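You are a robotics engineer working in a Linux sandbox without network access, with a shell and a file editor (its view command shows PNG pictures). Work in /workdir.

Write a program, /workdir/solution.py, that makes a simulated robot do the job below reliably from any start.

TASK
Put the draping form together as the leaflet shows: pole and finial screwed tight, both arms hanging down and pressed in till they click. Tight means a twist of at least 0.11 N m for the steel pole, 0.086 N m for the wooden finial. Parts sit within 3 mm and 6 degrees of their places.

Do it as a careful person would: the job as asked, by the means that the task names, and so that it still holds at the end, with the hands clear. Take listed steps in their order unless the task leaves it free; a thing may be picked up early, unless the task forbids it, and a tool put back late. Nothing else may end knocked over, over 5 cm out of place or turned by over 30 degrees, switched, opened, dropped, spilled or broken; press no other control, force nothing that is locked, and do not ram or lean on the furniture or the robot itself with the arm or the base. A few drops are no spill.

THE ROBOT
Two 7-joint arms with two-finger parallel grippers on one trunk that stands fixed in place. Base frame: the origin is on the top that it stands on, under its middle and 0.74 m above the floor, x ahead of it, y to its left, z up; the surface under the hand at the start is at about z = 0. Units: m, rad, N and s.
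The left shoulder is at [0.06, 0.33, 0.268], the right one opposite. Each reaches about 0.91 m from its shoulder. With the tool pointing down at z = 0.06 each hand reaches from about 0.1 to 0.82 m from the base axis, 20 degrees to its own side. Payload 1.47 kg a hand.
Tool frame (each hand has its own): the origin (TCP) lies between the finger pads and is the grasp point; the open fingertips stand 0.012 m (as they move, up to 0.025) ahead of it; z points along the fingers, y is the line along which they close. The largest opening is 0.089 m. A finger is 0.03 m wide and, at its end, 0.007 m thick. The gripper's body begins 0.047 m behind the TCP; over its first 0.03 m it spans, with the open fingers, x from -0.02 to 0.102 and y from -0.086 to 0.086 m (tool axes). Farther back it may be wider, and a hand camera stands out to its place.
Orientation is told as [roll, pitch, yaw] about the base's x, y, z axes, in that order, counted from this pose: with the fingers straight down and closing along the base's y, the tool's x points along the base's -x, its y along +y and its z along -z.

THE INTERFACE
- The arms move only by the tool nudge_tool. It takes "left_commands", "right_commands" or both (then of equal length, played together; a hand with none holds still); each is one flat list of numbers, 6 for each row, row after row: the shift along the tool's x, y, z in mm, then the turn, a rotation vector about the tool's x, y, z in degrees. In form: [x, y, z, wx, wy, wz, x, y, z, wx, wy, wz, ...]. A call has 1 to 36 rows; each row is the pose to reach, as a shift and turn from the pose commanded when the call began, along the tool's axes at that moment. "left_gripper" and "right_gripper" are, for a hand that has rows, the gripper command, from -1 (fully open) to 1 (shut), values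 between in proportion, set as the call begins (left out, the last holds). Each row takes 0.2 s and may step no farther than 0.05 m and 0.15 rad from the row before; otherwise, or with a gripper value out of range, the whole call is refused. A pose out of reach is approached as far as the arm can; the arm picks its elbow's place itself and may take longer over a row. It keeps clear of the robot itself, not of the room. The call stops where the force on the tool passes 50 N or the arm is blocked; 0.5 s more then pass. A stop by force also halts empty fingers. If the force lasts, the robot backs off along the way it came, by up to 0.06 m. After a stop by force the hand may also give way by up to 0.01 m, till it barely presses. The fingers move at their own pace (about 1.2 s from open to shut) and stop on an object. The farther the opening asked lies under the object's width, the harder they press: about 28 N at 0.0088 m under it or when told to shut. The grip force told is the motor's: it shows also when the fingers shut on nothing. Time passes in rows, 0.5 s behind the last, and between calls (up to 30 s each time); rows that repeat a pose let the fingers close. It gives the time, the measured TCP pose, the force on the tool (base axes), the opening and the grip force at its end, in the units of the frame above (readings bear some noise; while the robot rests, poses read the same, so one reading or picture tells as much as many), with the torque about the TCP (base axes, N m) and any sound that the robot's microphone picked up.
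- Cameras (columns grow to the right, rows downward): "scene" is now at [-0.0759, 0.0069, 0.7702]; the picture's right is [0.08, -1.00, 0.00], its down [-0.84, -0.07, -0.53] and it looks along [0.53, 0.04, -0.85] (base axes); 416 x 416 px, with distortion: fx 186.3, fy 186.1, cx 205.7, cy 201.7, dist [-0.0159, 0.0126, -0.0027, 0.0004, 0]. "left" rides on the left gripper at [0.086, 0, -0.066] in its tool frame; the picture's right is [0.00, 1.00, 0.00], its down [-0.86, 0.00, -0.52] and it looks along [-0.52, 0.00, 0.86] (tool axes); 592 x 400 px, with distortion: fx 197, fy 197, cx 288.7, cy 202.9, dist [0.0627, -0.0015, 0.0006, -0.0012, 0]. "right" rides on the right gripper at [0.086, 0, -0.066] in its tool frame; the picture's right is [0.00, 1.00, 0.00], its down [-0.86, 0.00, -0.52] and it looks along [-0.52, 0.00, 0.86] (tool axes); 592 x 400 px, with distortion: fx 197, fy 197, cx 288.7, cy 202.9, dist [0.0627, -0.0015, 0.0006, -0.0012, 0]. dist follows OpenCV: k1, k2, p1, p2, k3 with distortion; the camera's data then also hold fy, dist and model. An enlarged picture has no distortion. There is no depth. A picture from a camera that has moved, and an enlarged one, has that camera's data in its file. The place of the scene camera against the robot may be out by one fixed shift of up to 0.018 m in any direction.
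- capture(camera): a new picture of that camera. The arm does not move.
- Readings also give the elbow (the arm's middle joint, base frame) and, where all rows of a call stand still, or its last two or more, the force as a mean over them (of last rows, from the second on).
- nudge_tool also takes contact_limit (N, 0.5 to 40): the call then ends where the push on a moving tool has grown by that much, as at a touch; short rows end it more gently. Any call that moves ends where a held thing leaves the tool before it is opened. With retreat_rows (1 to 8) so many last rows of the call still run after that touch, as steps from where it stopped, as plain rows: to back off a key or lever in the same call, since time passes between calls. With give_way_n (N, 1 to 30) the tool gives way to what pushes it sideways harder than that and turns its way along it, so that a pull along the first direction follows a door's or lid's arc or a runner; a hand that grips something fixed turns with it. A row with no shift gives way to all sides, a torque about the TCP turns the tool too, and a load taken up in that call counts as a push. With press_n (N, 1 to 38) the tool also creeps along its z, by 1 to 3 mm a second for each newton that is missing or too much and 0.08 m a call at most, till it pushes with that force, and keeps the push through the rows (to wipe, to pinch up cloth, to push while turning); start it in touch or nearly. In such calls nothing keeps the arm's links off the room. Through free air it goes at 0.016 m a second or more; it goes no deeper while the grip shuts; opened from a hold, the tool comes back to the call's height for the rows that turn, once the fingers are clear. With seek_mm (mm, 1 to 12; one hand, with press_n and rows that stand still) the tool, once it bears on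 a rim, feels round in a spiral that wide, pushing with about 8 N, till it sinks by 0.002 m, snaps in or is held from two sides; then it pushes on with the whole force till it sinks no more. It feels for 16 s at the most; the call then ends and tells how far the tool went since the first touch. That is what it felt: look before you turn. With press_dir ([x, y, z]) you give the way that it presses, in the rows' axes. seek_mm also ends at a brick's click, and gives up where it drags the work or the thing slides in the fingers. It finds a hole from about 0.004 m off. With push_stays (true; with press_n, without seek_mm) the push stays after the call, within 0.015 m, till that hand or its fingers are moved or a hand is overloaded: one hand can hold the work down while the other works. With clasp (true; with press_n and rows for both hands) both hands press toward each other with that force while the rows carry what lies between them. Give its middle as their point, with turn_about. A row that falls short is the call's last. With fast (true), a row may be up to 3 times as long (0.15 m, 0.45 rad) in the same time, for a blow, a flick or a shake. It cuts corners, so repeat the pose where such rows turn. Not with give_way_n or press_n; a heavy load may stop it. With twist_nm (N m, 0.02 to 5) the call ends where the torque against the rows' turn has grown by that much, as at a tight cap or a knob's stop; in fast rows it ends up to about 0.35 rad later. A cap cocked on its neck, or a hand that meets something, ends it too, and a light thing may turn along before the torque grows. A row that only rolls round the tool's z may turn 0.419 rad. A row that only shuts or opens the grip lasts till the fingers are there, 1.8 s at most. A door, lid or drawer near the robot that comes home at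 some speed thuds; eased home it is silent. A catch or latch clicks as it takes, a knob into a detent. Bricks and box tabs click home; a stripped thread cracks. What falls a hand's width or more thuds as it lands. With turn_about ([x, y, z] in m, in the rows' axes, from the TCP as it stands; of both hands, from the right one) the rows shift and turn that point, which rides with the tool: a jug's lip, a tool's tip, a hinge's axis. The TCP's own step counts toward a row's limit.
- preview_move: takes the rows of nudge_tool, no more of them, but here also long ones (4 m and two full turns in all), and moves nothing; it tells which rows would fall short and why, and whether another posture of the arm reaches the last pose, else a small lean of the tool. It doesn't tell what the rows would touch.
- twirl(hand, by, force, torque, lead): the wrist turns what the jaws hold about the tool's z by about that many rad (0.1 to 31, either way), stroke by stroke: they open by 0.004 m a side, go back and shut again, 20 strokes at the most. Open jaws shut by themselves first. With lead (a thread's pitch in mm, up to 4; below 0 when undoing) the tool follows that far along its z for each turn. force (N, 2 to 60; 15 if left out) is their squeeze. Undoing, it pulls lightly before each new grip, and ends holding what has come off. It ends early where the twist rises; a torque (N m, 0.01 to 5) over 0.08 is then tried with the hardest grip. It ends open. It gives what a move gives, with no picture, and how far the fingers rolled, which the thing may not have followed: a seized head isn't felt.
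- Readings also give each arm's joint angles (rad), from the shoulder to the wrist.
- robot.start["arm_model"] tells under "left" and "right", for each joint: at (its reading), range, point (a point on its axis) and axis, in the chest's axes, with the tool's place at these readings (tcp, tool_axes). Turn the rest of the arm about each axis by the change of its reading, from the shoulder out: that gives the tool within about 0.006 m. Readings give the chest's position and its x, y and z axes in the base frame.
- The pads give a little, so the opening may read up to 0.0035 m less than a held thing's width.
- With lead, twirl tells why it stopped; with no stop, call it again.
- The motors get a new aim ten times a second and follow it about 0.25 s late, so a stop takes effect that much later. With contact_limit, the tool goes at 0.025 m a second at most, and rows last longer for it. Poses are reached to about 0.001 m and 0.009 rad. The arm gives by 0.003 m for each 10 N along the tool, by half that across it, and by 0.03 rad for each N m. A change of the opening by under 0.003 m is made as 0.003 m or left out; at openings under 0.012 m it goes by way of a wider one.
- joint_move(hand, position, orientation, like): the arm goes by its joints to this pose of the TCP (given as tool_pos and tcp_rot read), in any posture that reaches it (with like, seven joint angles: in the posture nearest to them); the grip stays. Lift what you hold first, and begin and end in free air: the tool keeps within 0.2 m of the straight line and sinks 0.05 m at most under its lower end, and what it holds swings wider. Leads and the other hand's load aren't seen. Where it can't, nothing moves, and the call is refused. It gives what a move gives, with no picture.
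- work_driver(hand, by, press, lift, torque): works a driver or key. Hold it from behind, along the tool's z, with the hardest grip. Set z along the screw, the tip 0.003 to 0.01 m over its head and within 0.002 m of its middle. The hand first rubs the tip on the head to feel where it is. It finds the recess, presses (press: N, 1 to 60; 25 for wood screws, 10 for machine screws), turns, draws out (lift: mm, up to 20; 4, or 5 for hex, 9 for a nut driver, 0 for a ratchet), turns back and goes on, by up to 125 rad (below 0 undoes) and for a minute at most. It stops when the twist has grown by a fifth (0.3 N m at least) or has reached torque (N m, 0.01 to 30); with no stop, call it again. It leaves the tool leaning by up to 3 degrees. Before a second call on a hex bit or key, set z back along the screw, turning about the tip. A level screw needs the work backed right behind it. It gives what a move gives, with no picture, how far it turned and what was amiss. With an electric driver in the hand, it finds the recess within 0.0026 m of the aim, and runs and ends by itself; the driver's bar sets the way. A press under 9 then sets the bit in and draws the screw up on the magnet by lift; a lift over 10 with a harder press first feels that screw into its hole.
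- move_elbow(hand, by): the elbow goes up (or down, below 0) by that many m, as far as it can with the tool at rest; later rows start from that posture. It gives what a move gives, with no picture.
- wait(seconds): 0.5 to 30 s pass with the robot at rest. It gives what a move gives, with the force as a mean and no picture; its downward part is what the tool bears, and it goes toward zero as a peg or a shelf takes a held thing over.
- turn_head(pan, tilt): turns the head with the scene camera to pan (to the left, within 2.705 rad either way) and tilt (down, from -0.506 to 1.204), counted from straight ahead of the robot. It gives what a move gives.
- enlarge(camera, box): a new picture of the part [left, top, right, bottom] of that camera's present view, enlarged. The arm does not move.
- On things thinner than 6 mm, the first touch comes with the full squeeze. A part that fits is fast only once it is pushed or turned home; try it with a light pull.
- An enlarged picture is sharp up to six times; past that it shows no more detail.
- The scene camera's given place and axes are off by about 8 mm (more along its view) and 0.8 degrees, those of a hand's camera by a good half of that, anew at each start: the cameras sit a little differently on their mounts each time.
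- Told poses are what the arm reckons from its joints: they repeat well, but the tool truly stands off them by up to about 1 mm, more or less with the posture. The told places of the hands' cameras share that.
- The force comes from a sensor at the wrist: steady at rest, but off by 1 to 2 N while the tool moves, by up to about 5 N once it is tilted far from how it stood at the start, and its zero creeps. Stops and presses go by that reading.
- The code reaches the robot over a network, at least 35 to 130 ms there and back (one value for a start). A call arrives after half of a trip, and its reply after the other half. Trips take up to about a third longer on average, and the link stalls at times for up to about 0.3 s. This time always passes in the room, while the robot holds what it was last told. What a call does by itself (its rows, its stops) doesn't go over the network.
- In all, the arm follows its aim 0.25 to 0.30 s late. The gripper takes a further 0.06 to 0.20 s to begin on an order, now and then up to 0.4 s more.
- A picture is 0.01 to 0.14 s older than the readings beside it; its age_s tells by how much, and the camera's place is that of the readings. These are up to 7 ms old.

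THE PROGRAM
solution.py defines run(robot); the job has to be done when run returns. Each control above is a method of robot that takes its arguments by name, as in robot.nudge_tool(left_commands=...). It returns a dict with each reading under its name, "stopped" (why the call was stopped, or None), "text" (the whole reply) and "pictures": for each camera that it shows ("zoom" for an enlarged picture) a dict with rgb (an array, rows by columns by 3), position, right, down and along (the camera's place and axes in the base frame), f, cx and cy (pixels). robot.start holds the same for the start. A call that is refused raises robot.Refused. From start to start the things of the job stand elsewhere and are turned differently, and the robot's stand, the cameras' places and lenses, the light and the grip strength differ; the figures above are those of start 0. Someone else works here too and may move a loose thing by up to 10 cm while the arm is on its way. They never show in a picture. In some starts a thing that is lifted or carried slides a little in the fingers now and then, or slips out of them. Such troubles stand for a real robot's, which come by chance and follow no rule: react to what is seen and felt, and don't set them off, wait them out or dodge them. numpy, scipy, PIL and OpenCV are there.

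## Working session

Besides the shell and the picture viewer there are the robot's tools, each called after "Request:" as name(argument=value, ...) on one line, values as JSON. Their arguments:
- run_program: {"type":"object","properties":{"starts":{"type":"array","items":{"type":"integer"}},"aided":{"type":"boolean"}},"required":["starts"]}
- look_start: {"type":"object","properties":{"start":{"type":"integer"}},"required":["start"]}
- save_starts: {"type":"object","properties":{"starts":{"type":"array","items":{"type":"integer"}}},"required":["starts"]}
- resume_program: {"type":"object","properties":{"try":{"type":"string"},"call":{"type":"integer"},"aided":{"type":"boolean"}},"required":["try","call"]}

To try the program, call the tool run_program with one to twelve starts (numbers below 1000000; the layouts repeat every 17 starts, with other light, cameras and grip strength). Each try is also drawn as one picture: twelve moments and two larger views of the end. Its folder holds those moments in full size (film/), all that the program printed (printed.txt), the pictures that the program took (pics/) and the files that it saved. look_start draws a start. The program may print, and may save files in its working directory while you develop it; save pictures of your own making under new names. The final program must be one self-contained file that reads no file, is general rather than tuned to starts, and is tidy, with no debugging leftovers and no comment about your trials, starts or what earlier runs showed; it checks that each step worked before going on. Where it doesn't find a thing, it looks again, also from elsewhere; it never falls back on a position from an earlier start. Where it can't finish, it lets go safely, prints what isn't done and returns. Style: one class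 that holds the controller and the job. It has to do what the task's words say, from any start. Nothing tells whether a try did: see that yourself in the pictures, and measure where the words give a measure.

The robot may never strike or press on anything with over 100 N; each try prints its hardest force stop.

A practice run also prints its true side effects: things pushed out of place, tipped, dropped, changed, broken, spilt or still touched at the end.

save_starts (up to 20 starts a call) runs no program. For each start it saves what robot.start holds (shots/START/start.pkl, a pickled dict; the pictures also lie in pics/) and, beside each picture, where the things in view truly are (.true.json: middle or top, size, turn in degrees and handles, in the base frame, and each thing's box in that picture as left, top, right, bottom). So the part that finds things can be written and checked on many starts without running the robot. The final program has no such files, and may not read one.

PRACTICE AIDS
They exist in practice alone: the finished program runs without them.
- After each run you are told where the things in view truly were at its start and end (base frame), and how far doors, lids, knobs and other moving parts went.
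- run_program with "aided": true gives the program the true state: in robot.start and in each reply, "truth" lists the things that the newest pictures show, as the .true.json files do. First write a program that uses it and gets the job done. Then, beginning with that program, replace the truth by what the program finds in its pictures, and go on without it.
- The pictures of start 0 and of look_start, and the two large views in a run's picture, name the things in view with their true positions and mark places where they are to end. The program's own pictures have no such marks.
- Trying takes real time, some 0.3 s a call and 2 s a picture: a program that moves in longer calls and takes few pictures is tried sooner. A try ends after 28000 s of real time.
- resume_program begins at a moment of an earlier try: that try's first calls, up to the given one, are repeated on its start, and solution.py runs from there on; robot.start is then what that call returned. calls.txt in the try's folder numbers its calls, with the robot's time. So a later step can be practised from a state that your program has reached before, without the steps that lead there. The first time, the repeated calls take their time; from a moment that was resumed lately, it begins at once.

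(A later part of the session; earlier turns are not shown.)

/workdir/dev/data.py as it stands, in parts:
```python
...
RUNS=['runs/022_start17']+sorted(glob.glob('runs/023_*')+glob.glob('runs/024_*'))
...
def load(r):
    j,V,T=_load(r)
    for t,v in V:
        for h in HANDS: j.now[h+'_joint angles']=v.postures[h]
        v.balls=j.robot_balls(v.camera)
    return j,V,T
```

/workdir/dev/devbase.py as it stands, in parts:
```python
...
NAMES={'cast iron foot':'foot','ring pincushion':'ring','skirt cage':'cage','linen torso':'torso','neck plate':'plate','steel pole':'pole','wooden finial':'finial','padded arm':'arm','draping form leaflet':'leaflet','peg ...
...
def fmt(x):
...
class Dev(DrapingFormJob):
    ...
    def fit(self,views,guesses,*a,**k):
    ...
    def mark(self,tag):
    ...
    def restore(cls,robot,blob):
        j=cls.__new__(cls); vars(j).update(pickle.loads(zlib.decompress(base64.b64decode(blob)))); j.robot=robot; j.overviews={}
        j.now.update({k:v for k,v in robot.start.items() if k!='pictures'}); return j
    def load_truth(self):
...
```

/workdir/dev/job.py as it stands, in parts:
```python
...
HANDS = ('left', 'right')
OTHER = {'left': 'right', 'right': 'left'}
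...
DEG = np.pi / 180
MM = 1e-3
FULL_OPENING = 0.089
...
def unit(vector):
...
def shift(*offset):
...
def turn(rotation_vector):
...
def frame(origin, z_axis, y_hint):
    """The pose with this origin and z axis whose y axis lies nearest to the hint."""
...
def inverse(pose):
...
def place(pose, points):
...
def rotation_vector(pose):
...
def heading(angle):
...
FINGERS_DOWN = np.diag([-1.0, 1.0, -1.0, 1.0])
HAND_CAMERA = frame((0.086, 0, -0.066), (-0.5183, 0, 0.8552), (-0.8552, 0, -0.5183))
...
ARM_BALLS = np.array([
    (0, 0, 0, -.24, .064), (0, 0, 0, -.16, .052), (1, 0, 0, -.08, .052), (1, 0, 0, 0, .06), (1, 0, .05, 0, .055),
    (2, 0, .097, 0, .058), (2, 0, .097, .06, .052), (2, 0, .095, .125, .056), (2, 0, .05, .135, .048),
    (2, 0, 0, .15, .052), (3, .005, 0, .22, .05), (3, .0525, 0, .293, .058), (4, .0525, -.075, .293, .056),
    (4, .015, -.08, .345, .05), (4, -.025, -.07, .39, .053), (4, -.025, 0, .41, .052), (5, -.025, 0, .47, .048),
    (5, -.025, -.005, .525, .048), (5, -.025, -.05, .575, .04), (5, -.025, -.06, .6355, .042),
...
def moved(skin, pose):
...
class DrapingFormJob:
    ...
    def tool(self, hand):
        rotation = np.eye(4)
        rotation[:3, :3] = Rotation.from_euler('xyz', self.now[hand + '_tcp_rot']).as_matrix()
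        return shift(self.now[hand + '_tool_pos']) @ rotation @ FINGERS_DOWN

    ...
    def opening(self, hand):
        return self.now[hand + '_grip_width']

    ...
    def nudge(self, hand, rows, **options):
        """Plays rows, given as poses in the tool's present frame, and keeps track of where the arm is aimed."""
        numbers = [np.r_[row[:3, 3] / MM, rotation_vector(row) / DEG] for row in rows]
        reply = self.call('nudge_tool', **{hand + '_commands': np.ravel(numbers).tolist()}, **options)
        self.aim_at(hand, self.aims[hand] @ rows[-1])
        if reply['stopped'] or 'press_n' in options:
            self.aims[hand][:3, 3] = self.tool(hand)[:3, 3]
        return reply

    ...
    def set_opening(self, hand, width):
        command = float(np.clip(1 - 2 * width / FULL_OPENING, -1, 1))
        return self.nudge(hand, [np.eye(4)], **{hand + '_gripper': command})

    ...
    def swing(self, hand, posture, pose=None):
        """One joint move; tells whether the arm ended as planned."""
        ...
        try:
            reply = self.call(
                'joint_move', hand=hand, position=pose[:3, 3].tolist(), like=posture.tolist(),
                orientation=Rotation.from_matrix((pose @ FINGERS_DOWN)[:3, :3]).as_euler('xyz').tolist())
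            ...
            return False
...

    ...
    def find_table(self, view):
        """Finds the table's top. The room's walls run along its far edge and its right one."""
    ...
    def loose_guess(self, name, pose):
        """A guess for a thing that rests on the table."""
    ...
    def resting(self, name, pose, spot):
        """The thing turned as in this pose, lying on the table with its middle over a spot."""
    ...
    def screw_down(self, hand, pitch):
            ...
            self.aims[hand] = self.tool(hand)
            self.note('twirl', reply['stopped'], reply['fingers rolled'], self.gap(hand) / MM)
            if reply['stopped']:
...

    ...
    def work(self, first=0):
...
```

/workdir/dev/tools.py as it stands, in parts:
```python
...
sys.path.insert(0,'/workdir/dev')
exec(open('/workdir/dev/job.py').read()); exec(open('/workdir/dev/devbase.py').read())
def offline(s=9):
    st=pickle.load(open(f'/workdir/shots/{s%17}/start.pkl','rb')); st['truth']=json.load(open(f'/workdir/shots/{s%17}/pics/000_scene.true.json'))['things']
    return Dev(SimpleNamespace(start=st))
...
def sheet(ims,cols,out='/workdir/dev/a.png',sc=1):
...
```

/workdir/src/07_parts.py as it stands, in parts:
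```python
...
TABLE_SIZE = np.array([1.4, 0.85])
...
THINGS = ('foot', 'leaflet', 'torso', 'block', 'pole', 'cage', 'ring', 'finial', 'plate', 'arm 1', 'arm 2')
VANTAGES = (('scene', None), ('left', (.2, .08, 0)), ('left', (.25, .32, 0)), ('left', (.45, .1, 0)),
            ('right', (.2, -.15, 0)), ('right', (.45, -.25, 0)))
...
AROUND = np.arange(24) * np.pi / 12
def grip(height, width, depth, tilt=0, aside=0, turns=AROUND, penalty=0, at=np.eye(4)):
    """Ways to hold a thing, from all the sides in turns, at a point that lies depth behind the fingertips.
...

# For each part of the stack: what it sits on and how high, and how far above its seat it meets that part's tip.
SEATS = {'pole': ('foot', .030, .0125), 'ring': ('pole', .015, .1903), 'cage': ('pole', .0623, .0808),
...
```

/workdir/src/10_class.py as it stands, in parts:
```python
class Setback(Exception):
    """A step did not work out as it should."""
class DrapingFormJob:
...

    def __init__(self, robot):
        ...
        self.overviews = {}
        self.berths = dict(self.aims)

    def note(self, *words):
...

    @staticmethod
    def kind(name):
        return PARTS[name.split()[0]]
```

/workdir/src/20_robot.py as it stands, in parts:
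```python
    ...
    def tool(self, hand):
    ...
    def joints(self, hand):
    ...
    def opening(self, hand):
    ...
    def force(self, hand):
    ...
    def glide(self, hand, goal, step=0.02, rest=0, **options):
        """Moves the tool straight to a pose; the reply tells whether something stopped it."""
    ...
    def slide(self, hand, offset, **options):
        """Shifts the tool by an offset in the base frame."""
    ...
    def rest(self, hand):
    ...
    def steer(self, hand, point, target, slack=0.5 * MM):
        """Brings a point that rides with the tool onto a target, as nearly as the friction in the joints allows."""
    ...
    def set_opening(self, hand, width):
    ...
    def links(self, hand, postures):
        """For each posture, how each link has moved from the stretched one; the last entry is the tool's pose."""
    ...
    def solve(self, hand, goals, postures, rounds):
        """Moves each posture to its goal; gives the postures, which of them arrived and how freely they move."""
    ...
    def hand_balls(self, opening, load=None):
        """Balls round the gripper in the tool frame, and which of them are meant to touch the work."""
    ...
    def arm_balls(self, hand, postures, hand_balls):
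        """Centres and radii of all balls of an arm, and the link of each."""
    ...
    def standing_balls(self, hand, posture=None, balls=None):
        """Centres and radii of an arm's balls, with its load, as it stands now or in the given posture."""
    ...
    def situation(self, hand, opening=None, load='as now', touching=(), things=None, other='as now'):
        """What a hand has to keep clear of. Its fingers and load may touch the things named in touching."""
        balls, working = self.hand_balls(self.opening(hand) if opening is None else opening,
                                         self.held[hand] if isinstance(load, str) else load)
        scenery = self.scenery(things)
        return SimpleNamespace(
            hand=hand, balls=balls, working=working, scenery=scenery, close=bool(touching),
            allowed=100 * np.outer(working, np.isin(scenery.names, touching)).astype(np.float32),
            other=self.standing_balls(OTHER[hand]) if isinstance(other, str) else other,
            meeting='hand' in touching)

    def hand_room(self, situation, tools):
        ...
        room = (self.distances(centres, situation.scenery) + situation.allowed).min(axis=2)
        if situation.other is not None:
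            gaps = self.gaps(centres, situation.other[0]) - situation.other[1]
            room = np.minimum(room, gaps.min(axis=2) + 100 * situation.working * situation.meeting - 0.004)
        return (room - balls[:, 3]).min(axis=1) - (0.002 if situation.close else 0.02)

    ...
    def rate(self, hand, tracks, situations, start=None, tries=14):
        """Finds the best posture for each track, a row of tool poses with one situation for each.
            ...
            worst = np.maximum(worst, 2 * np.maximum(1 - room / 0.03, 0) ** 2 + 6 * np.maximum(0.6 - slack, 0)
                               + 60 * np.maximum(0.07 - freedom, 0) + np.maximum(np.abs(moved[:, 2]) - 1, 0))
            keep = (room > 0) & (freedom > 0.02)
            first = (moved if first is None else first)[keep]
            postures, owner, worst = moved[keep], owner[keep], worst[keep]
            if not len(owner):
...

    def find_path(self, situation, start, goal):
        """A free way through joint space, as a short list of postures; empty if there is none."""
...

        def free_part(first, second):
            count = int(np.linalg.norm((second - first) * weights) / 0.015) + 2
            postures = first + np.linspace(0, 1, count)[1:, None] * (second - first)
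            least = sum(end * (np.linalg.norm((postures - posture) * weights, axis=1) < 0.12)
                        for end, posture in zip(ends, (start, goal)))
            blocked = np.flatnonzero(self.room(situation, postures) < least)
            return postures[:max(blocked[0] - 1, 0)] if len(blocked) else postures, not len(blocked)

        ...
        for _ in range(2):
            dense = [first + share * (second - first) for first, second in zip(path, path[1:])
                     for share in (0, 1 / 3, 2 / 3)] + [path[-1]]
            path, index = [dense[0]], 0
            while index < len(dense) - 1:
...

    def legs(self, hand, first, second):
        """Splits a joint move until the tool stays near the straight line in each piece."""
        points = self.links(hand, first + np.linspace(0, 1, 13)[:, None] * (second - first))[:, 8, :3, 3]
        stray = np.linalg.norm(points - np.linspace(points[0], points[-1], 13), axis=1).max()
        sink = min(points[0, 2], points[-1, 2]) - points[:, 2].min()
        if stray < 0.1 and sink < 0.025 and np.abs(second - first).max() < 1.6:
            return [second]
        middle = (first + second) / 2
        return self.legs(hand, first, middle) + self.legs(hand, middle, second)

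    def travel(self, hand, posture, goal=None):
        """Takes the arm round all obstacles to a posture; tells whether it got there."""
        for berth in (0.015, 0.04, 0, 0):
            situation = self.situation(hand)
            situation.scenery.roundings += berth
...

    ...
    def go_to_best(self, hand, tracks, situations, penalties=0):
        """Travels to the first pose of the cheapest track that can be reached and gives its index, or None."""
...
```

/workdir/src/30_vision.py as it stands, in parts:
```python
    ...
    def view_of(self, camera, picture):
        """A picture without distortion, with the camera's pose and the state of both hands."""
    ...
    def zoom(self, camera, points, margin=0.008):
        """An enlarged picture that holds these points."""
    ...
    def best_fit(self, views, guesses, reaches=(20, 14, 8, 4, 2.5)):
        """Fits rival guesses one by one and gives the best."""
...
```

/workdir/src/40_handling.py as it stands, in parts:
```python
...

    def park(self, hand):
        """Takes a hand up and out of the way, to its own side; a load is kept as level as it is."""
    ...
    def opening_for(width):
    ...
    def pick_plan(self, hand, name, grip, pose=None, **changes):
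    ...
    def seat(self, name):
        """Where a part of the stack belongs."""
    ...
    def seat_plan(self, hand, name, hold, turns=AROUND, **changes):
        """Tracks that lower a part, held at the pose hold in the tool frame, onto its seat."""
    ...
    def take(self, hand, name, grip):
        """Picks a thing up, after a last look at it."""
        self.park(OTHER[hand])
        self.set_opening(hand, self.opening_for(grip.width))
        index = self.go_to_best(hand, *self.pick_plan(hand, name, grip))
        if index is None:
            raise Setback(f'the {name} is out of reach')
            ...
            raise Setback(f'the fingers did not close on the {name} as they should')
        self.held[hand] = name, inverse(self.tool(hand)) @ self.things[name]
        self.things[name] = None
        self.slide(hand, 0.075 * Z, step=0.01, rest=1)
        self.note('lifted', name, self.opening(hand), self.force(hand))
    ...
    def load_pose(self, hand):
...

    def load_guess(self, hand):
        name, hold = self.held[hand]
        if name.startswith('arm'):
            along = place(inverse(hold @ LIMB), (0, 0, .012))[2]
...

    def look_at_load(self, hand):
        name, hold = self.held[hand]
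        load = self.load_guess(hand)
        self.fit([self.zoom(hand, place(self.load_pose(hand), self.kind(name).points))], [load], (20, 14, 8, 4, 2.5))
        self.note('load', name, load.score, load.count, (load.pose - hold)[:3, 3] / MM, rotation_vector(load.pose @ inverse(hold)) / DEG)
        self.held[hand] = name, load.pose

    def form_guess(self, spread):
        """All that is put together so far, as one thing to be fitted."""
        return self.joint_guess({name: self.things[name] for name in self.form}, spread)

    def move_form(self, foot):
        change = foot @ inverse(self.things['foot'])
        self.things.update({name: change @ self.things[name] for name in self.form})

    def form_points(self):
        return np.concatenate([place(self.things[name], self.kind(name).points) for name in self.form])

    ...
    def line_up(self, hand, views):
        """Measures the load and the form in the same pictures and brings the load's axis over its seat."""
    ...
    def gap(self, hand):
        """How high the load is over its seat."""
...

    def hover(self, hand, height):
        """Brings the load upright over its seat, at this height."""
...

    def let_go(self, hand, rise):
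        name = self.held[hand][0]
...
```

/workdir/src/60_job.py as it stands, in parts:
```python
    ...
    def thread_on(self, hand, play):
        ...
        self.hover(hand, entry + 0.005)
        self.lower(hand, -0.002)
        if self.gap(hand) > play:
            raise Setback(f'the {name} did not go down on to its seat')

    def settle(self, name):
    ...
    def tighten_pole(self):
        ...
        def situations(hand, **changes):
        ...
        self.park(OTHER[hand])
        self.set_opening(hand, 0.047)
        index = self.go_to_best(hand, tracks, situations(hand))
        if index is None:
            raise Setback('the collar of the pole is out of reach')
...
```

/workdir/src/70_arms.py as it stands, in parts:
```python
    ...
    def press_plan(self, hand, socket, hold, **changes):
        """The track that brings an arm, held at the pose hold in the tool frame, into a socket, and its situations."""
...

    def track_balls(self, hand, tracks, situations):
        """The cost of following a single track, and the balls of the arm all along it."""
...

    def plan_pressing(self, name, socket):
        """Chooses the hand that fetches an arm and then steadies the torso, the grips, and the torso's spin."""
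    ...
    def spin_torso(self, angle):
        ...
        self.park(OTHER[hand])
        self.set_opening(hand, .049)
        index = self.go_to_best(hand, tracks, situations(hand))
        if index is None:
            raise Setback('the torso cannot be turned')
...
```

View /workdir/dev/a.png

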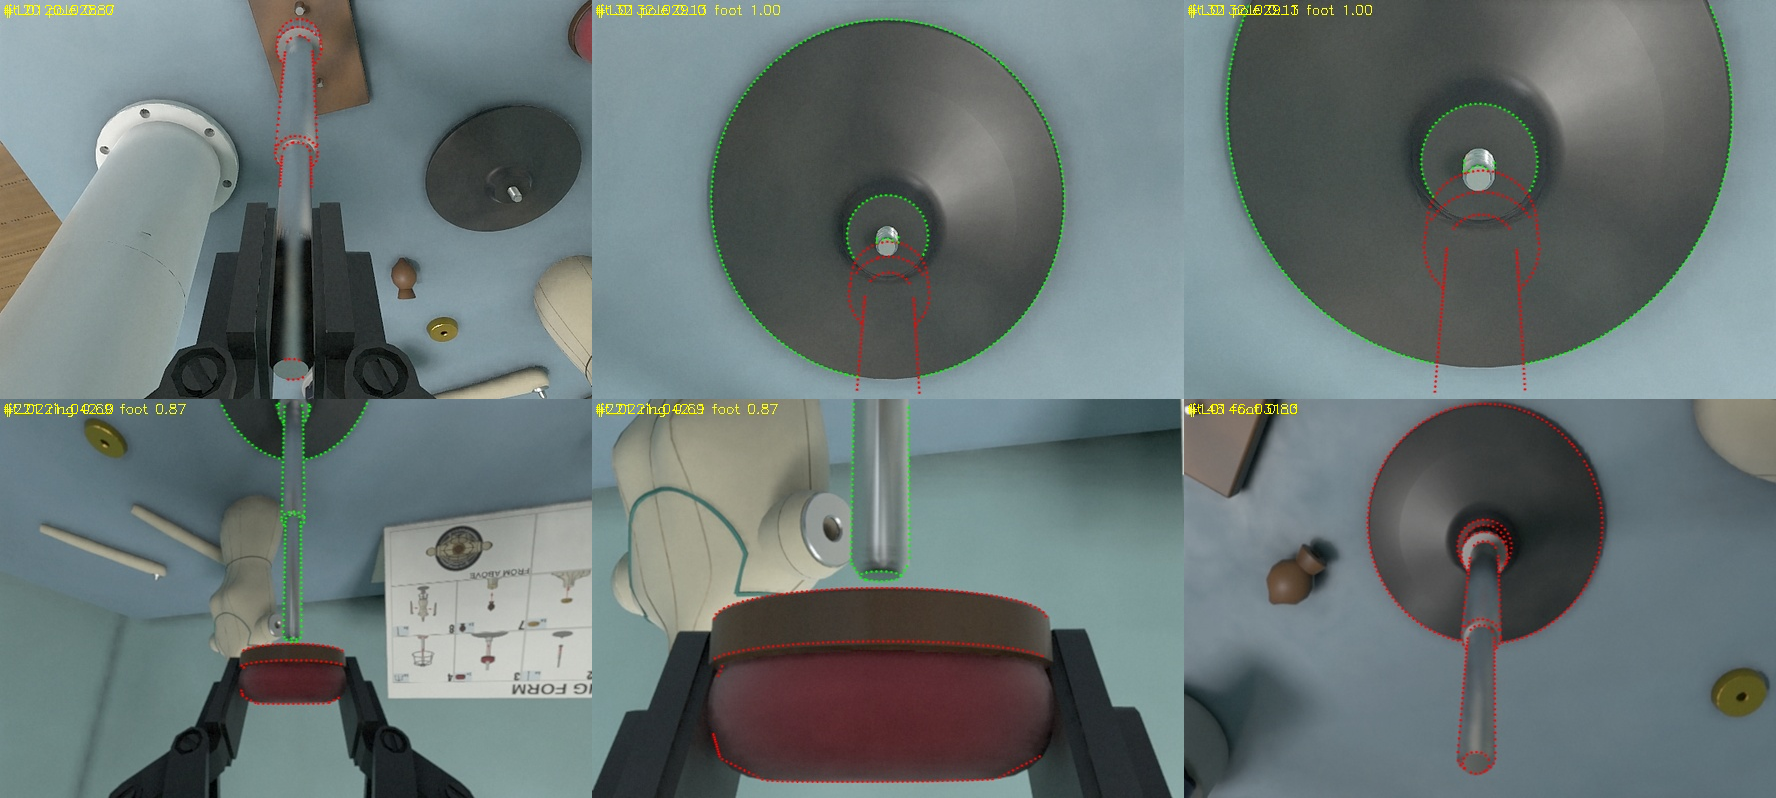

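```bash
cd /workdir; cat > dev/ed.py <<'E'
def sub(path, old, new, count=1):
    path='/workdir/src/'+path if '/' not in path else path
    s=open(path).read()
    assert old in s, (path, old)
    open(path,'w').write(s.replace(old,new) if count==0 else s.replace(old,new,count))
def cut(path, start, end, new):
    path='/workdir/src/'+path if '/' not in path else path
    s=open(path).read()
    a=s.index(start); b=s.index(end,a) if end else len(s)
    open(path,'w').write(s[:a]+new+s[b:])
E
python3 - <<'E'
exec(open('/workdir/dev/ed.py').read())
R='20_robot.py'
sub(R,'''        """What a hand has to keep clear of. Its fingers and load may touch the things named in touching."""
        balls, working = self.hand_balls(self.opening(hand) if opening is None else opening,
                                         self.held[hand] if isinstance(load, str) else load)
''','''        """What a hand has to keep clear of. Its fingers and load may touch the things named in touching.

        Other gives the balls of the other arm; None stands for as much of it as cannot get out of the way."""
        load = self.held[hand] if isinstance(load, str) else load
        balls, working = self.hand_balls(self.opening(hand) if opening is None else opening, load)
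''')
sub(R,'''            other=self.standing_balls(OTHER[hand]) if isinstance(other, str) else other,
            meeting='hand' in touching)
''','''            other=self.standing_balls(OTHER[hand]) if isinstance(other, str) else other or self.column(OTHER[hand]),
            meeting='hand' in touching, tall=any(name in TOP_HEAVY for name in (*touching[:1], *(load or ())[:1])))

    def column(self, hand):
        """The balls round the part of an arm that stays where it is."""
        return self.arms[hand].balls[:4], ARM_BALLS[:4, 4]
''')
sub(R,'''        if situation.other is not None:
            gaps = self.gaps(centres, situation.other[0]) - situation.other[1]
            room = np.minimum(room, gaps.min(axis=2) + 100 * situation.working * situation.meeting - 0.004)
''','''        gaps = self.gaps(centres, situation.other[0]) - situation.other[1]
        room = np.minimum(room, gaps.min(axis=2) + 100 * situation.working * situation.meeting - 0.004)
''')
sub(R,'''        if situation.other is not None:
            room = np.minimum(room, (self.gaps(centres[:, moving], situation.other[0])
                                     - situation.other[1]).min(axis=2) - 0.025)
''','''        gaps = self.gaps(centres[:, moving], situation.other[0]) - situation.other[1]
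        room = np.minimum(room, gaps.min(axis=2) - 0.025)
''')
sub(R,'''                               + 60 * np.maximum(0.07 - freedom, 0) + np.maximum(np.abs(moved[:, 2]) - 1, 0))
            keep = (room > 0) & (freedom > 0.02)
''','''                               + 60 * np.maximum(0.07 - freedom, 0) + np.maximum(np.abs(moved[:, 2]) - 1, 0)
                               + 1.5 * (moved[:, 5] < 0))
            keep = (room > 0) & (freedom > 0.02) & ~(situation.tall & (moved[:, 5] < 0.3))
''')
sub(R,'''    def find_path(self''','''    def lean(self, hand, postures):
        """For each posture, the turn that would bring a load upright that must not swing in the fingers."""
        if self.held[hand] is None or self.held[hand][0] not in TOP_HEAVY or self.load_pose(hand)[2, 2] < 0.9:
            return np.zeros((len(postures), 3))
        up = self.links(hand, postures)[:, 8, :3, :3] @ self.held[hand][1][:3, 2]
        return unit(np.cross(up, Z)) * np.arccos(np.clip(up[:, 2:], -1, 1))

    def levelled(self, hand, postures):
        """The nearest postures in which such a load hangs upright."""
        lean = self.lean(hand, postures)
        if not lean.any():
            return postures
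        tools = self.links(hand, postures)[:, 8]
        tools[:, :3, :3] = Rotation.from_rotvec(lean).as_matrix() @ tools[:, :3, :3]
        return self.solve(hand, tools, postures, 6)[0]

    def find_path(self''')
sub(R,'''            postures = first + np.linspace(0, 1, count)[1:, None] * (second - first)
''','''            postures = self.levelled(situation.hand, first + np.linspace(0, 1, count)[1:, None] * (second - first))
''')
sub(R,'''            blocked = np.flatnonzero(self.room(situation, postures) < least)
''','''            blocked = np.flatnonzero((self.room(situation, postures) < least)
                                     | (np.abs(np.diff(postures, axis=0, prepend=[first])).max(axis=1) > 0.5)
                                     | (np.linalg.norm(self.lean(situation.hand, postures), axis=1) > 0.1))
''')
sub(R,'''            dense = [first + share * (second - first) for first, second in zip(path, path[1:])
                     for share in (0, 1 / 3, 2 / 3)] + [path[-1]]
''','''            inner = [first + share * (second - first) for first, second in zip(path, path[1:]) for share in (0, 1 / 3, 2 / 3)]
            dense = [path[0], *self.levelled(situation.hand, np.array(inner[1:])), path[-1]]
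''')
cut(R,"    def legs(self","    def travel(",'''    def legs(self, hand, first, second):
        """Splits a joint move until the tool stays near the straight line, and its load upright, in each piece."""
        postures = first + np.linspace(0, 1, 13)[:, None] * (second - first)
        points = self.links(hand, postures)[:, 8, :3, 3]
        stray = np.linalg.norm(points - np.linspace(points[0], points[-1], 13), axis=1).max()
        sink = min(points[0, 2], points[-1, 2]) - points[:, 2].min()
        lean = np.linalg.norm(self.lean(hand, postures), axis=1)
        span = np.abs(second - first).max()
        if span < 0.15 or (stray < 0.1 and sink < 0.025 and span < 1.6 and lean.max() < max(lean[0], lean[-1]) + 0.05):
            return [second]
        middle = self.levelled(hand, postures[6:7])[0]
        return self.legs(hand, first, middle) + self.legs(hand, middle, second)

''')
s=open('src/'+R).read().rstrip('\n')+'''

    def track_balls(self, hand, tracks, situations, penalties=0):
        """The cost of following the cheapest of the tracks, and the balls of the arm all along it."""
        postures, costs = self.rate(hand, tracks, situations)
        best = np.argmin(costs + penalties)
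        postures = self.solve(hand, np.array(tracks[best]), np.tile(postures[best], (len(situations), 1)), 30)[0]
        centres, radii, _ = self.arm_balls(hand, postures, situations[-1].balls)
        return (costs + penalties)[best], (centres.reshape(-1, 3), np.tile(radii, len(postures)))

    def approach(self, hand, tracks, situations, penalties=0):
        """Like go_to_best, after the other hand has made way."""
        for situation in situations:
            situation.other = self.column(OTHER[hand])
        cost, balls = self.track_balls(hand, tracks, situations, penalties)
        if not np.isfinite(cost):
            return None
        self.park(OTHER[hand], balls)
        for situation in situations:
            situation.other = self.standing_balls(OTHER[hand])
        return self.go_to_best(hand, tracks, situations, penalties)

'''
open('src/'+R,'w').write(s)
cut('70_arms.py',"    def track_balls(","    def plan_pressing(","")
sub('07_parts.py',"VANTAGES = (","TOP_HEAVY = ('pole', 'torso')\nVANTAGES = (")

H='40_handling.py'
cut(H,"    def park(","    @staticmethod\n    def opening_for",'''    def park(self, hand, avoid=None):
        """Takes a hand up to its own side, clear of any balls to avoid; a load is kept as level as it is."""
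        spots = np.array([(.2, .56, .5), (.27, .5, .5), (.33, .42, .52), (.3, .33, .56), (.05, .64, .5), (-.12, .6, .5)])
        spots[:, 1] *= np.sign(self.arms[hand].points[0, 1])
        situation = self.situation(hand)
        if avoid is not None:
            situation.other = np.vstack([situation.other[0], avoid[0]]), np.r_[situation.other[1], avoid[1] + 0.01]
        if (np.linalg.norm(self.tool(hand)[:3, 3] - spots, axis=1).min() > 0.01
                or self.room(situation, self.joints(hand)[None])[0] < -0.005):
            attitude = shift(-self.tool(hand)[:3, 3]) @ self.tool(hand) if self.held[hand] else FINGERS_DOWN
            tracks = [[shift(spot) @ turn(Z * angle) @ attitude] for spot in spots for angle in AROUND[::3]]
            if self.go_to_best(hand, tracks, [situation], np.repeat(np.arange(len(spots)), 8)) is None and avoid is not None:
                self.park(hand)

''')
sub(H,'''        self.park(OTHER[hand])
        self.set_opening(hand, self.opening_for(grip.width))
        index = self.go_to_best(hand, *self.pick_plan(hand, name, grip))
''','''        self.set_opening(hand, self.opening_for(grip.width))
        index = self.approach(hand, *self.pick_plan(hand, name, grip))
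''')
sub(H,'''        self.held[hand] = name, inverse(self.tool(hand)) @ self.things[name]
        self.things[name] = None
''','''        self.held[hand] = name, inverse(self.tool(hand)) @ self.things[name]
        self.origins[name], self.things[name] = self.things[name], None
''')
sub('10_class.py',"        self.berths =","        self.origins = {}\n        self.berths =")
cut(H,"    def look_at_load(","    def form_guess(",'''    def look_at_load(self, hand):
        """Measures how the load sits in the fingers; it may have slid or swung between them."""
        name, hold = self.held[hand]
        points = place(self.load_pose(hand), self.kind(name).points)
        load = self.load_guess(hand)
        self.fit([self.zoom(hand, points)], [load], (20, 14, 8, 4, 2.5))
        if load.score < 0.5:
            views = [self.zoom(hand, points, 0.08)]
            rivals = [self.load_guess(hand, shift(0, 0, .012) @ turn(Y * angle * DEG) @ shift(0, 0, slid - .012) @ hold)
                      for angle in range(-48, 49, 8) for slid in (0, .008)]
            load = self.best_fit(views, rivals)
        self.note('load', name, load.score, load.count, (load.pose - hold)[:3, 3] / MM, rotation_vector(load.pose @ inverse(hold)) / DEG)
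        if load.score < 0.3:
            raise Setback(f'the {name} cannot be seen in the fingers')
        self.held[hand] = name, load.pose

''')
sub(H,'''    def load_guess(self, hand):
        name, hold = self.held[hand]
''','''    def load_guess(self, hand, hold=None):
        name, hold = self.held[hand][0], self.held[hand][1] if hold is None else hold
''')
cut(H,"    def hover(","    def let_go(",'''    def mouth(self, hand):
        """The point of the load that meets the pole or the stud first, in the load's own frame."""
        return Z * (0.062 if self.held[hand][0] == 'cage' else 0)

    def hover(self, hand, height, aside=np.zeros(3)):
        """Brings the load upright over its seat, at this height."""
        name, hold = self.held[hand]
        target = place(self.seat(name), height * Z) + aside
        self.glide(hand, frame(target, Z, self.load_pose(hand)[:3, 1]) @ inverse(hold), step=0.01, rest=1)
        self.steer(hand, place(hold, self.mouth(hand)), target + self.mouth(hand))

    def lower(self, hand, low, aside=np.zeros(3)):
        """Lowers the load along its seat's axis to this height over the seat; tells whether it touched before that."""
        name, mouth = self.held[hand][0], self.mouth(hand)
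        for height in np.linspace(self.gap(hand), low, int(abs(self.gap(hand) - low) / 0.04) + 2)[1:]:
            way = place(self.seat(name), mouth + height * Z) + aside - place(self.load_pose(hand), mouth)
            way[:2] *= 0.7
            stopped = self.slide(hand, way, step=0.004, rest=1, contact_limit=4)['stopped']
            if stopped:
                break
        self.note('lowered', name, stopped, self.gap(hand) / MM, self.force(hand), np.array(self.now[hand + '_torque']), (self.load_pose(hand) - self.seat(name))[:2, 3] / MM)
        return bool(stopped)

    def feel_down(self, hand, low, play):
        """Lowers the load to within the play of a height; where it is held up, it tries a little to each side."""
        tries = [radius * heading(angle + radius / MM) for radius in (1.3 * MM, 2.6 * MM) for angle in AROUND[[0, 12, 8, 20, 4, 16]]]
        aside = np.zeros(3)
        while self.lower(hand, low, aside) and self.gap(hand) > low + play:
            if not tries:
                raise Setback(f'the {self.held[hand][0]} did not go down on to its seat')
            aside = tries.pop(0)
            self.slide(hand, 2 * MM * Z)
            self.hover(hand, self.gap(hand), aside)

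''')
J='60_job.py'
sub(J,'''        self.park(OTHER[hand])
        if self.go_to_best(hand, *self.seat_plan(hand, name, self.held[hand][1])) is None:
            raise Setback(f'the {name} cannot be brought to its seat')
''','''        if self.approach(hand, *self.seat_plan(hand, name, self.held[hand][1])) is None:
            raise Setback(f'the {name} cannot be brought to its seat')
        self.rest(hand)
        self.look_at_load(hand)
''')
sub(J,'''        self.lower(hand, -0.002)
        if self.gap(hand) > play:
            raise Setback(f'the {name} did not go down on to its seat')
''','''        if name == 'ring':
            self.feel_down(hand, POLE_SHOULDER + 0.008, 0.002)
            self.line_up(hand, [self.zoom(hand, self.form_points())])
            self.hover(hand, POLE_SHOULDER + 0.004)
        self.feel_down(hand, -0.002, play + 0.002)
''')
sub('07_parts.py',"# For each part of the stack","POLE_SHOULDER = 0.1095\n\n# For each part of the stack")
sub(J,'''        self.park(OTHER[hand])
        self.set_opening(hand, 0.047)
        index = self.go_to_best(hand, tracks, situations(hand))
''','''        self.set_opening(hand, 0.047)
        index = self.approach(hand, tracks, situations(hand))
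''')
sub(J,'''        self.lower(hand, -0.002)
        self.mark('finial_on')''','''        self.feel_down(hand, -0.002, 0.0092)
        self.mark('finial_on')''')
sub('70_arms.py','''        self.park(OTHER[hand])
        self.set_opening(hand, .049)
        index = self.go_to_best(hand, tracks, situations(hand))
''','''        self.set_opening(hand, .049)
        index = self.approach(hand, tracks, situations(hand))
''')
sub('70_arms.py','''        self.park(OTHER[hand])
        if self.go_to_best(hand, *self.press_plan(hand, socket, hold)) is None:''','''        if self.approach(hand, *self.press_plan(hand, socket, hold)) is None:''')
sub('/workdir/dev/devbase.py',"j.overviews={}\n","j.overviews={}; vars(j).setdefault('origins',{})\n")
E
python3 dev/build.py; cat dev/t8.py dev/t5.py; sed -n 1,16p dev/layouts.py
```

```text
exec(open('/workdir/dev/t5.py').read())
for s in map(int,sys.argv[1:]):
    j=stacked(s,6); t0=time.time(); j.quiet=True
    arms=[n for n in j.things if n[:3]=='arm']
    arms=[a for i,a in enumerate(arms) if all(np.linalg.norm(j.things[a][:3,3]-j.things[b][:3,3])>.01 for b in arms[:i])]
    for n in [n for n in j.things if n[:3]=='arm' and n not in arms]: del j.things[n]
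    for k,n in enumerate(arms):
        notes=[]; j.note=lambda *w: notes.append(' '.join(fmt(x) for x in w))
        try: giver,pick,g,angle=j.plan_pressing(n,SOCKETS[k]); print(s,n,notes[-1],'dir %.0f'%(bearing(-(j.spun(angle)['torso']@SOCKETS[k])[:3,2])/DEG),'t %.0f'%(time.time()-t0))
        except Setback as e: print(s,e); continue
        j.things.update(j.spun(angle)); j.things[n]=j.things['torso']@SOCKETS[k]; j.form.append(n)
exec(open('/workdir/dev/tools.py').read())
def stacked(s,upto):
    j=offline(s); j.quiet=True
    T={}
    for c in ['scene','left','right']:
        for t in json.load(open(f'/workdir/shots/{s}/pics/000_{c}.true.json'))['things']: T[(t['name'],tuple(t['centre']))]=t
    j.now['truth']=list(T.values()); j.load_truth()
    for n in ['pole','ring','cage','torso','plate','finial'][:upto]: j.things[n]=j.seat(n); j.form.append(n)
    return j
import json,pickle,numpy as np,cv2
ims=[]
for s in range(17):
    d=pickle.load(open(f'shots/{s}/start.pkl','rb'))
    T={}
    for c in ['scene','left','right']:
        for t in json.load(open(f'shots/{s}/pics/000_{c}.true.json'))['things']:
            T[(t['name'],tuple(t['centre']))]=t
    print('start',s,d['head pan, tilt'],d['left_tool_pos'],d['right_tool_pos'],d['chest position'])
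    for k,t in sorted(T.items()): print('   ',t['name'],t['centre'],t['size'],t['yaw'],t['tilt'])
    im=d['pictures']['scene']['rgb'][:,:,::-1].copy()
    cv2.putText(im,str(s),(5,20),0,0.7,(0,0,255),2)
    ims.append(im)
ims.append(np.zeros_like(ims[0]))
cv2.imwrite('dev/a.png',np.vstack([np.hstack(ims[i:i+3]) for i in range(0,9,3)]))
cv2.imwrite('dev/b.png',np.vstack([np.hstack(ims[i:i+3]) for i in range(9,18,3)]))
```

```bash
cd /workdir; cat > dev/mklay.py <<'E'
exec(open('/workdir/dev/data.py').read())
L={}
for s in range(17):
    T=[]
    for c in ['scene','left','right']: T+=json.load(open(f'/workdir/shots/{s}/pics/000_{c}.true.json'))['things']
    for r in RUNS:
        if int(r[-2:])%17==s: T+=list(pickle.load(open(r+'/data.pkl','rb'))['truth'].values())
    U=[]
    for t in T:
        if not any(u['name']==t['name'] and np.linalg.norm(np.array(u['centre'])-t['centre'])<.02 for u in U): U.append(t)
    L[s]=U; print(s,len(U),sorted(set(NAMES)-{u['name'] for u in U}))
pickle.dump(L,open('/workdir/dev/layouts.pkl','wb'))
E
python3 dev/mklay.py | tr '\n' ';'
cat > dev/fake.py <<'E'
exec(open('/workdir/dev/tools.py').read())
LAY=pickle.load(open('/workdir/dev/layouts.pkl','rb'))
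class Fake(Dev):
    """kinematics only"""
    def __init__(self,s,seed=0):
        st=pickle.load(open(f'/workdir/shots/{s%17}/start.pkl','rb')); super().__init__(SimpleNamespace(start=st,Refused=KeyError))
        self.lines=[]; self.now['truth']=LAY[s%17]; self.load_truth(); self.random=np.random.default_rng(seed)
        self.find_table(self.view_of('scene',st['pictures']['scene']))
        for t in LAY[s%17]:
            if NAMES[t['name']]=='finial': self.things['finial']=self.resting('finial',turn(Z*t['yaw']*DEG)@turn(Y*t['tilt']*DEG),np.array(t['centre']))
        self.legcount=0
    def note(self,*w): self.lines.append(' '.join(fmt(x) for x in w))
    def mark(self,t): self.note('MARK',t,'%.0f'%time.process_time())
    def put(self,h,q):
        T=self.links(h,q[None])[0,8]; self.now[h+'_joint angles']=q; self.now[h+'_tool_pos']=T[:3,3]
        self.now[h+'_tcp_rot']=Rotation.from_matrix((T@FINGERS_DOWN)[:3,:3]).as_euler('xyz')
    def call(self,c,**a):
        self.calls+=1
        if c=='joint_move': self.put(a['hand'],np.array(a['like'])); self.legcount+=1
        if c=='nudge_tool':
            for h in HANDS:
                if h+'_gripper' in a:
                    w=(1-a[h+'_gripper'])/2*FULL_OPENING; self.now[h+'_grip_width']=w if w>0 else self.expect
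                if h+'_commands' in a:
                    for r in np.reshape(a[h+'_commands'],(-1,6)):
                        q,ok,_=self.solve(h,(self.aims[h]@shift(r[:3]*MM)@turn(r[3:]*DEG))[None],self.joints(h)[None],30)
                        if not ok[0]: self.note('UNREACHED',h,q[0])
                        self.put(h,q[0])
        return dict(stopped='x' if c=='twirl' else None,text='',**{'fingers rolled':1})
    expect=0
    def take(self,h,n,g): self.expect=g.width; super().take(h,n,g); self.expect=0
    def hand_over(self,h,g): self.expect=g.width; super().hand_over(h,g); self.expect=0
    def zoom(self,c,*a): return SimpleNamespace(camera=c,told=self.tool(c)@HAND_CAMERA)
    def fit(self,views,guesses,*a,**k):
        for g in guesses: g.score,g.count=1,100
    def search(self,v,n,*a):
        g=self.loose_guess(n,self.things[n]); g.merit=1; return [g]
    def refresh(self):
        for h in HANDS: self.park(h)
    def survey(self):
        for h in HANDS: self.slide(h,Z*max(0.45-self.tool(h)[2,3],0),step=.04)
        self.refresh()
    def twist_about(self,h,p): self.tw=getattr(self,'tw',0)+.04; return self.tw
    def tighten_finial(self,h): pass
    def squeeze(self,*a): return True
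    def lower(self,h,low,aside=np.zeros(3)): super().lower(h,max(low,0),aside); return False
if __name__=='__main__':
    import io,contextlib
    for s in map(int,sys.argv[1:]):
        j=Fake(s); t0=time.time(); out=io.StringIO()
        with contextlib.redirect_stdout(out): j.work()
        open('/tmp/fake_%d.txt'%s,'w').write('\n'.join(j.lines))
        print(s,'%.0fs'%(time.time()-t0),'legs',j.legcount,'calls',j.calls,'unreached',sum('UNREACHED' in l for l in j.lines),out.getvalue().replace('\n',' | ')[:400],flush=True)
E
export OMP_NUM_THREADS=1 OPENBLAS_NUM_THREADS=1; (timeout 560 python3 dev/fake.py 9 1 > /tmp/a0 2>&1 & timeout 560 python3 dev/fake.py 0 2 > /tmp/a1 2>&1; wait); cat /tmp/a0 /tmp/a1
```

```text
0 11 [];1 11 [];2 11 [];3 11 [];4 11 [];5 11 [];6 11 [];7 11 [];8 11 [];9 11 [];10 11 [];11 11 [];12 11 [];13 11 [];14 11 [];15 11 [];16 11 [];9 52s legs 134 calls 357 unreached 0 standing the finial up: the finial is out of reach | The draping form is put together. | 
1 58s legs 172 calls 398 unreached 0 the finial: the finial is out of reach | the finial: the finial is out of reach | The draping form is put together. | 
0 54s legs 131 calls 351 unreached 0 The draping form is put together. | 
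2 44s legs 137 calls 346 unreached 0 The draping form is put together. | 
```

```bash
cd /workdir; export OMP_NUM_THREADS=1 OPENBLAS_NUM_THREADS=1; (timeout 570 python3 dev/fake.py 3 4 5 6 7 8 16 > /tmp/a0 2>&1 & timeout 570 python3 dev/fake.py 10 11 12 13 14 15 > /tmp/a1 2>&1; wait); cat /tmp/a0 /tmp/a1; grep -B14 -A2 SETBACK /tmp/fake_9.txt | cut -c1-150;  grep -B7 -A2 SETBACK /tmp/fake_1.txt | cut -c1-150
```

```text
3 62s legs 137 calls 352 unreached 0 the neck plate: the plate is out of reach | the neck plate: the plate is out of reach | The draping form is put together. | 
4 24s legs 53 calls 146 unreached 0 standing the finial up: the finial could not be stood up | standing the finial up: the finial could not be stood up | standing the finial up: the finial could not be stood up | Not done: standing the finial up, the neck plate, the finial, the first arm, the second arm | 
5 25s legs 85 calls 202 unreached 0 the neck plate: the plate is out of reach | the neck plate: the plate is out of reach | the neck plate: the plate is out of reach | Not done: the neck plate, the finial, the first arm, the second arm | 
6 38s legs 84 calls 190 unreached 0 the neck plate: the plate is out of reach | the neck plate: the plate is out of reach | the neck plate: the plate is out of reach | Not done: the neck plate, the finial, the first arm, the second arm | 
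7 52s legs 172 calls 409 unreached 0 standing the finial up: the finial is out of reach | standing the finial up: the finial is out of reach | The draping form is put together. | 
8 63s legs 141 calls 372 unreached 0 The draping form is put together. | 
Traceback (most recent call last):
  File "/workdir/dev/fake.py", line 51, in <module>
    with contextlib.redirect_stdout(out): j.work()
                                          ~~~~~~^^
  File "<string>", line 2064, in work
  File "<string>", line 2046, in clear_plate
  File "<string>", line 1319, in inspect
  File "<string>", line 1244, in locate
  File "<string>", line 1230, in overview
  File "<string>", line 824, in panorama
  File "<string>", line 797, in capture
KeyError: 'pictures'
10 28s legs 81 calls 199 unreached 0 the neck plate: the plate is out of reach | the neck plate: the plate is out of reach | the neck plate: the plate is out of reach | Not done: the neck plate, the finial, the first arm, the second arm | 
11 59s legs 149 calls 362 unreached 0 The draping form is put together. | 
12 100s legs 157 calls 360 unreached 0 the first arm: the arm 1 is out of reach | the second arm: the arm 2 is out of reach | the second arm: the arm 2 is out of reach | the second arm: the arm 2 is out of reach | Not done: the second arm | 
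13 19s legs 69 calls 162 unreached 0 standing the finial up: the finial could not be stood up | standing the finial up: the finial could not be stood up | standing the finial up: the finial could not be stood up | Not done: standing the finial up, the neck plate, the finial, the first arm, the second arm | 
14 23s legs 60 calls 153 unreached 0 standing the finial up: the finial could not be stood up | standing the finial up: the finial could not be stood up | standing the finial up: the finial could not be stood up | Not done: standing the finial up, the neck plate, the finial, the first arm, the second arm | 
15 48s legs 138 calls 361 unreached 1 the second arm: the arm 2 is out of reach | The draping form is put together. | 
  best right 24 24 0.8482 [0.31 -0.23 0.34 1.40 0.08 1.96 1.15]
load torso 1 100 [0 0 0] [0 -0 0]
line up torso 1 100 [0 0 0] 1 100 [0 0 0]
line up torso 1 100 [0 0 0] 1 100 [0 0 0]
lowered torso None -0.004224 [0 0 0] [0 0 0] [-0.0026 -0.0022]
MARK step5 17
  best right 48 48 0.4546 [0.09 -0.69 -0.52 1.68 -0.37 2.06 1.07]
  best left 402 190 2.333 [0.92 -0.15 -0.24 2.55 0.30 0.86 -2.15]
  best left 406 191 3.804 [0.92 -0.12 -0.28 2.54 0.26 0.83 0.98]
inspected finial [1] [0.2823 0.0545 0.0297] [0.226 0.6956 -0.682]
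finial tilt 133
  relocate option right 1.607
  best left 48 48 0.7756 [-0.12 -0.63 -0.45 1.69 -0.29 2.01 0.95]
  best right 1 0 inf [0 0 0 0 0 0 0]
SETBACK standing the finial up the finial is out of reach
MARK setback_6_0 19
  best left 402 189 2.319 [0.83 -0.12 -0.19 2.54 0.27 0.83 0.97]
  best left 48 48 0.4541 [-0.45 -0.55 -0.31 1.70 -0.17 1.97 1.58]
  best right 368 188 2.349 [-0.28 0.31 0.77 2.08 -0.26 0.85 -1.19]
  best right 370 187 2.811 [-0.38 0.21 0.68 2.23 0.16 0.69 1.74]
inspected finial [1] [0.51 -0.12 -0.0003] [0.0001 0.0001 1]
finial tilt 0.008278
  option finial left 4.312
  option finial right 5.209
SETBACK the finial the finial is out of reach
MARK setback_8_0 74
  best right 48 30 0.7758 [-0.69 -0.52 -0.18 1.70 -0.10 1.95 2.26]
--
  best right 370 190 2.927 [0.38 0.25 0.23 2.08 -0.39 0.87 -1.23]
inspected finial [1] [0.51 -0.12 -0.0003] [0.0001 0.0001 1]
finial tilt 0.008278
  option finial left 3.873
  option finial right 4.759
  best right 48 30 0.7692 [-0.32 -0.58 -0.37 1.70 -0.22 1.98 -0.72]
  best left 24 0 inf [0 0 0 0 0 0 0]
SETBACK the finial the finial is out of reach
MARK setback_8_1 77
  best right 368 190 2.292 [-0.14 0.27 0.62 2.09 -0.18 0.84 -1.51]
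```

```bash
cd /workdir; cat > dev/top.py <<'E'
exec(open('/workdir/dev/fake.py').read().split("if __name__")[0])
def top(j,label):
    im=np.full((400,560,3),255,np.uint8); P=lambda p:np.c_[280-p[:,1]*450,360-p[:,0]*450].astype(np.int32)
    C=np.array([(-1,-1),(1,-1),(1,1),(-1,1)])*TABLE_SIZE/2
    cv2.polylines(im,[P(place(j.table,np.c_[C,np.zeros(4)]))],True,(200,150,100))
    for p,r in (((0,0,0),.055),((.06,.33,0),.064),((.06,-.33,0),.064)): cv2.circle(im,tuple(P(np.array([p]))[0]),int(r*450),(150,150,150),-1)
    col=dict(foot=(60,60,60),ring=(0,0,220),plate=(0,200,230),finial=(0,120,0),torso=(120,180,200),arm=(120,180,200),cage=(200,200,200),block=(50,90,140),pole=(0,0,0),leaflet=(220,220,220))
    for n in THINGS:
        if j.things.get(n) is not None: cv2.fillConvexPoly(im,cv2.convexHull(P(place(j.things[n],j.kind(n).points))),col[n.split()[0]])
    cv2.putText(im,label,(5,25),0,.8,(0,0,255),2); return im
if __name__=='__main__': sheet([top(Fake(s),str(s)) for s in range(17)],5,sc=.7)
E
python3 dev/top.py; grep -B10 -A1 -m1 SETBACK /tmp/fake_{4,13,14,5,6,10,12}.txt -h | cut -c1-130 | grep -v "  best"
```

```text
load torso 1 100 [0 0 0] [-0 0 -0]
line up torso 1 100 [0 0 0] 1 100 [0 0 0]
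line up torso 1 100 [0 0 0] 1 100 [0 0 0]
lowered torso None -0.003002 [0 0 0] [0 0 0] [-0.004 0.0016]
MARK step5 75
inspected finial [1] [0.2037 0.3894 0.0094] [-0.0344 0.9842 0.1736]
finial tilt 80
SETBACK standing the finial up the finial could not be stood up
MARK setback_6_0 77
--
load torso 1 100 [0 0 0] [0 0 0]
line up torso 1 100 [0 0 0] 1 100 [0 0 0]
line up torso 1 100 [0 0 0] 1 100 [0 0 0]
lowered torso None -0.006308 [0 0 0] [0 0 0] [-0.0007 0.0006]
MARK step5 190
inspected finial [1] [0.2957 0.2115 0.0297] [-0.226 0.6956 -0.682]
finial tilt 133
SETBACK standing the finial up the finial could not be stood up
MARK setback_6_0 191
--
load torso 1 100 [0 0 0] [-0 0 0]
line up torso 1 100 [0 0 0] 1 100 [0 0 0]
line up torso 1 100 [0 0 0] 1 100 [0 0 0]
lowered torso None -0.004412 [0 0 0] [0 0 0] [-0.002 -0.0011]
MARK step5 210
inspected finial [1] [0.1558 0.0697 0.0297] [0.7286 0.0637 -0.682]
finial tilt 133
SETBACK standing the finial up the finial could not be stood up
MARK setback_6_0 212
--
set down finial -0.2849 [0 0 0] [0 0 1]
close look finial 1 100 [0 0 0]
finial tilt 0.001606
MARK step6 102
inspected plate [1] [0.353 -0.172 0] [0.00 0.00 1.00]
  option plate left inf
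  option plate right inf
SETBACK the neck plate the plate is out of reach
MARK setback_7_0 103
--
set down finial -0.2854 [0 0 0] [0.0001 -0.0001 1]
close look finial 1 100 [0 0 0]
finial tilt 0.007007
MARK step6 125
inspected plate [1] [0.144 -0.045 0] [0.00 0.00 1.00]
  option plate left inf
  option plate right inf
SETBACK the neck plate the plate is out of reach
MARK setback_7_0 127
--
set down finial -0.2462 [0 0 0] [0.0001 -0 1]
close look finial 1 100 [0 0 0]
finial tilt 0.003339
MARK step6 20
inspected plate [1] [0.253 -0.289 0] [0.00 0.00 1.00]
  option plate left inf
  option plate right inf
SETBACK the neck plate the plate is out of reach
MARK setback_7_0 22
--
inspected arm 1 [1] [0.279 -0.218 0.0237] [-0.0071 -0.4995 0.8663]
  pressing left 5.485 3.051 -165 0 60
  pressing left 5.479 3.051 -150 0 60
upper 1 100 [0 0 0] [0 0 -0]
spun -150 [0 0 0] [0 0 0]
upper 1 100 [0 -0 0] [0 0 -0]
SETBACK the first arm the arm 1 is out of reach
MARK setback_9_0 126
```

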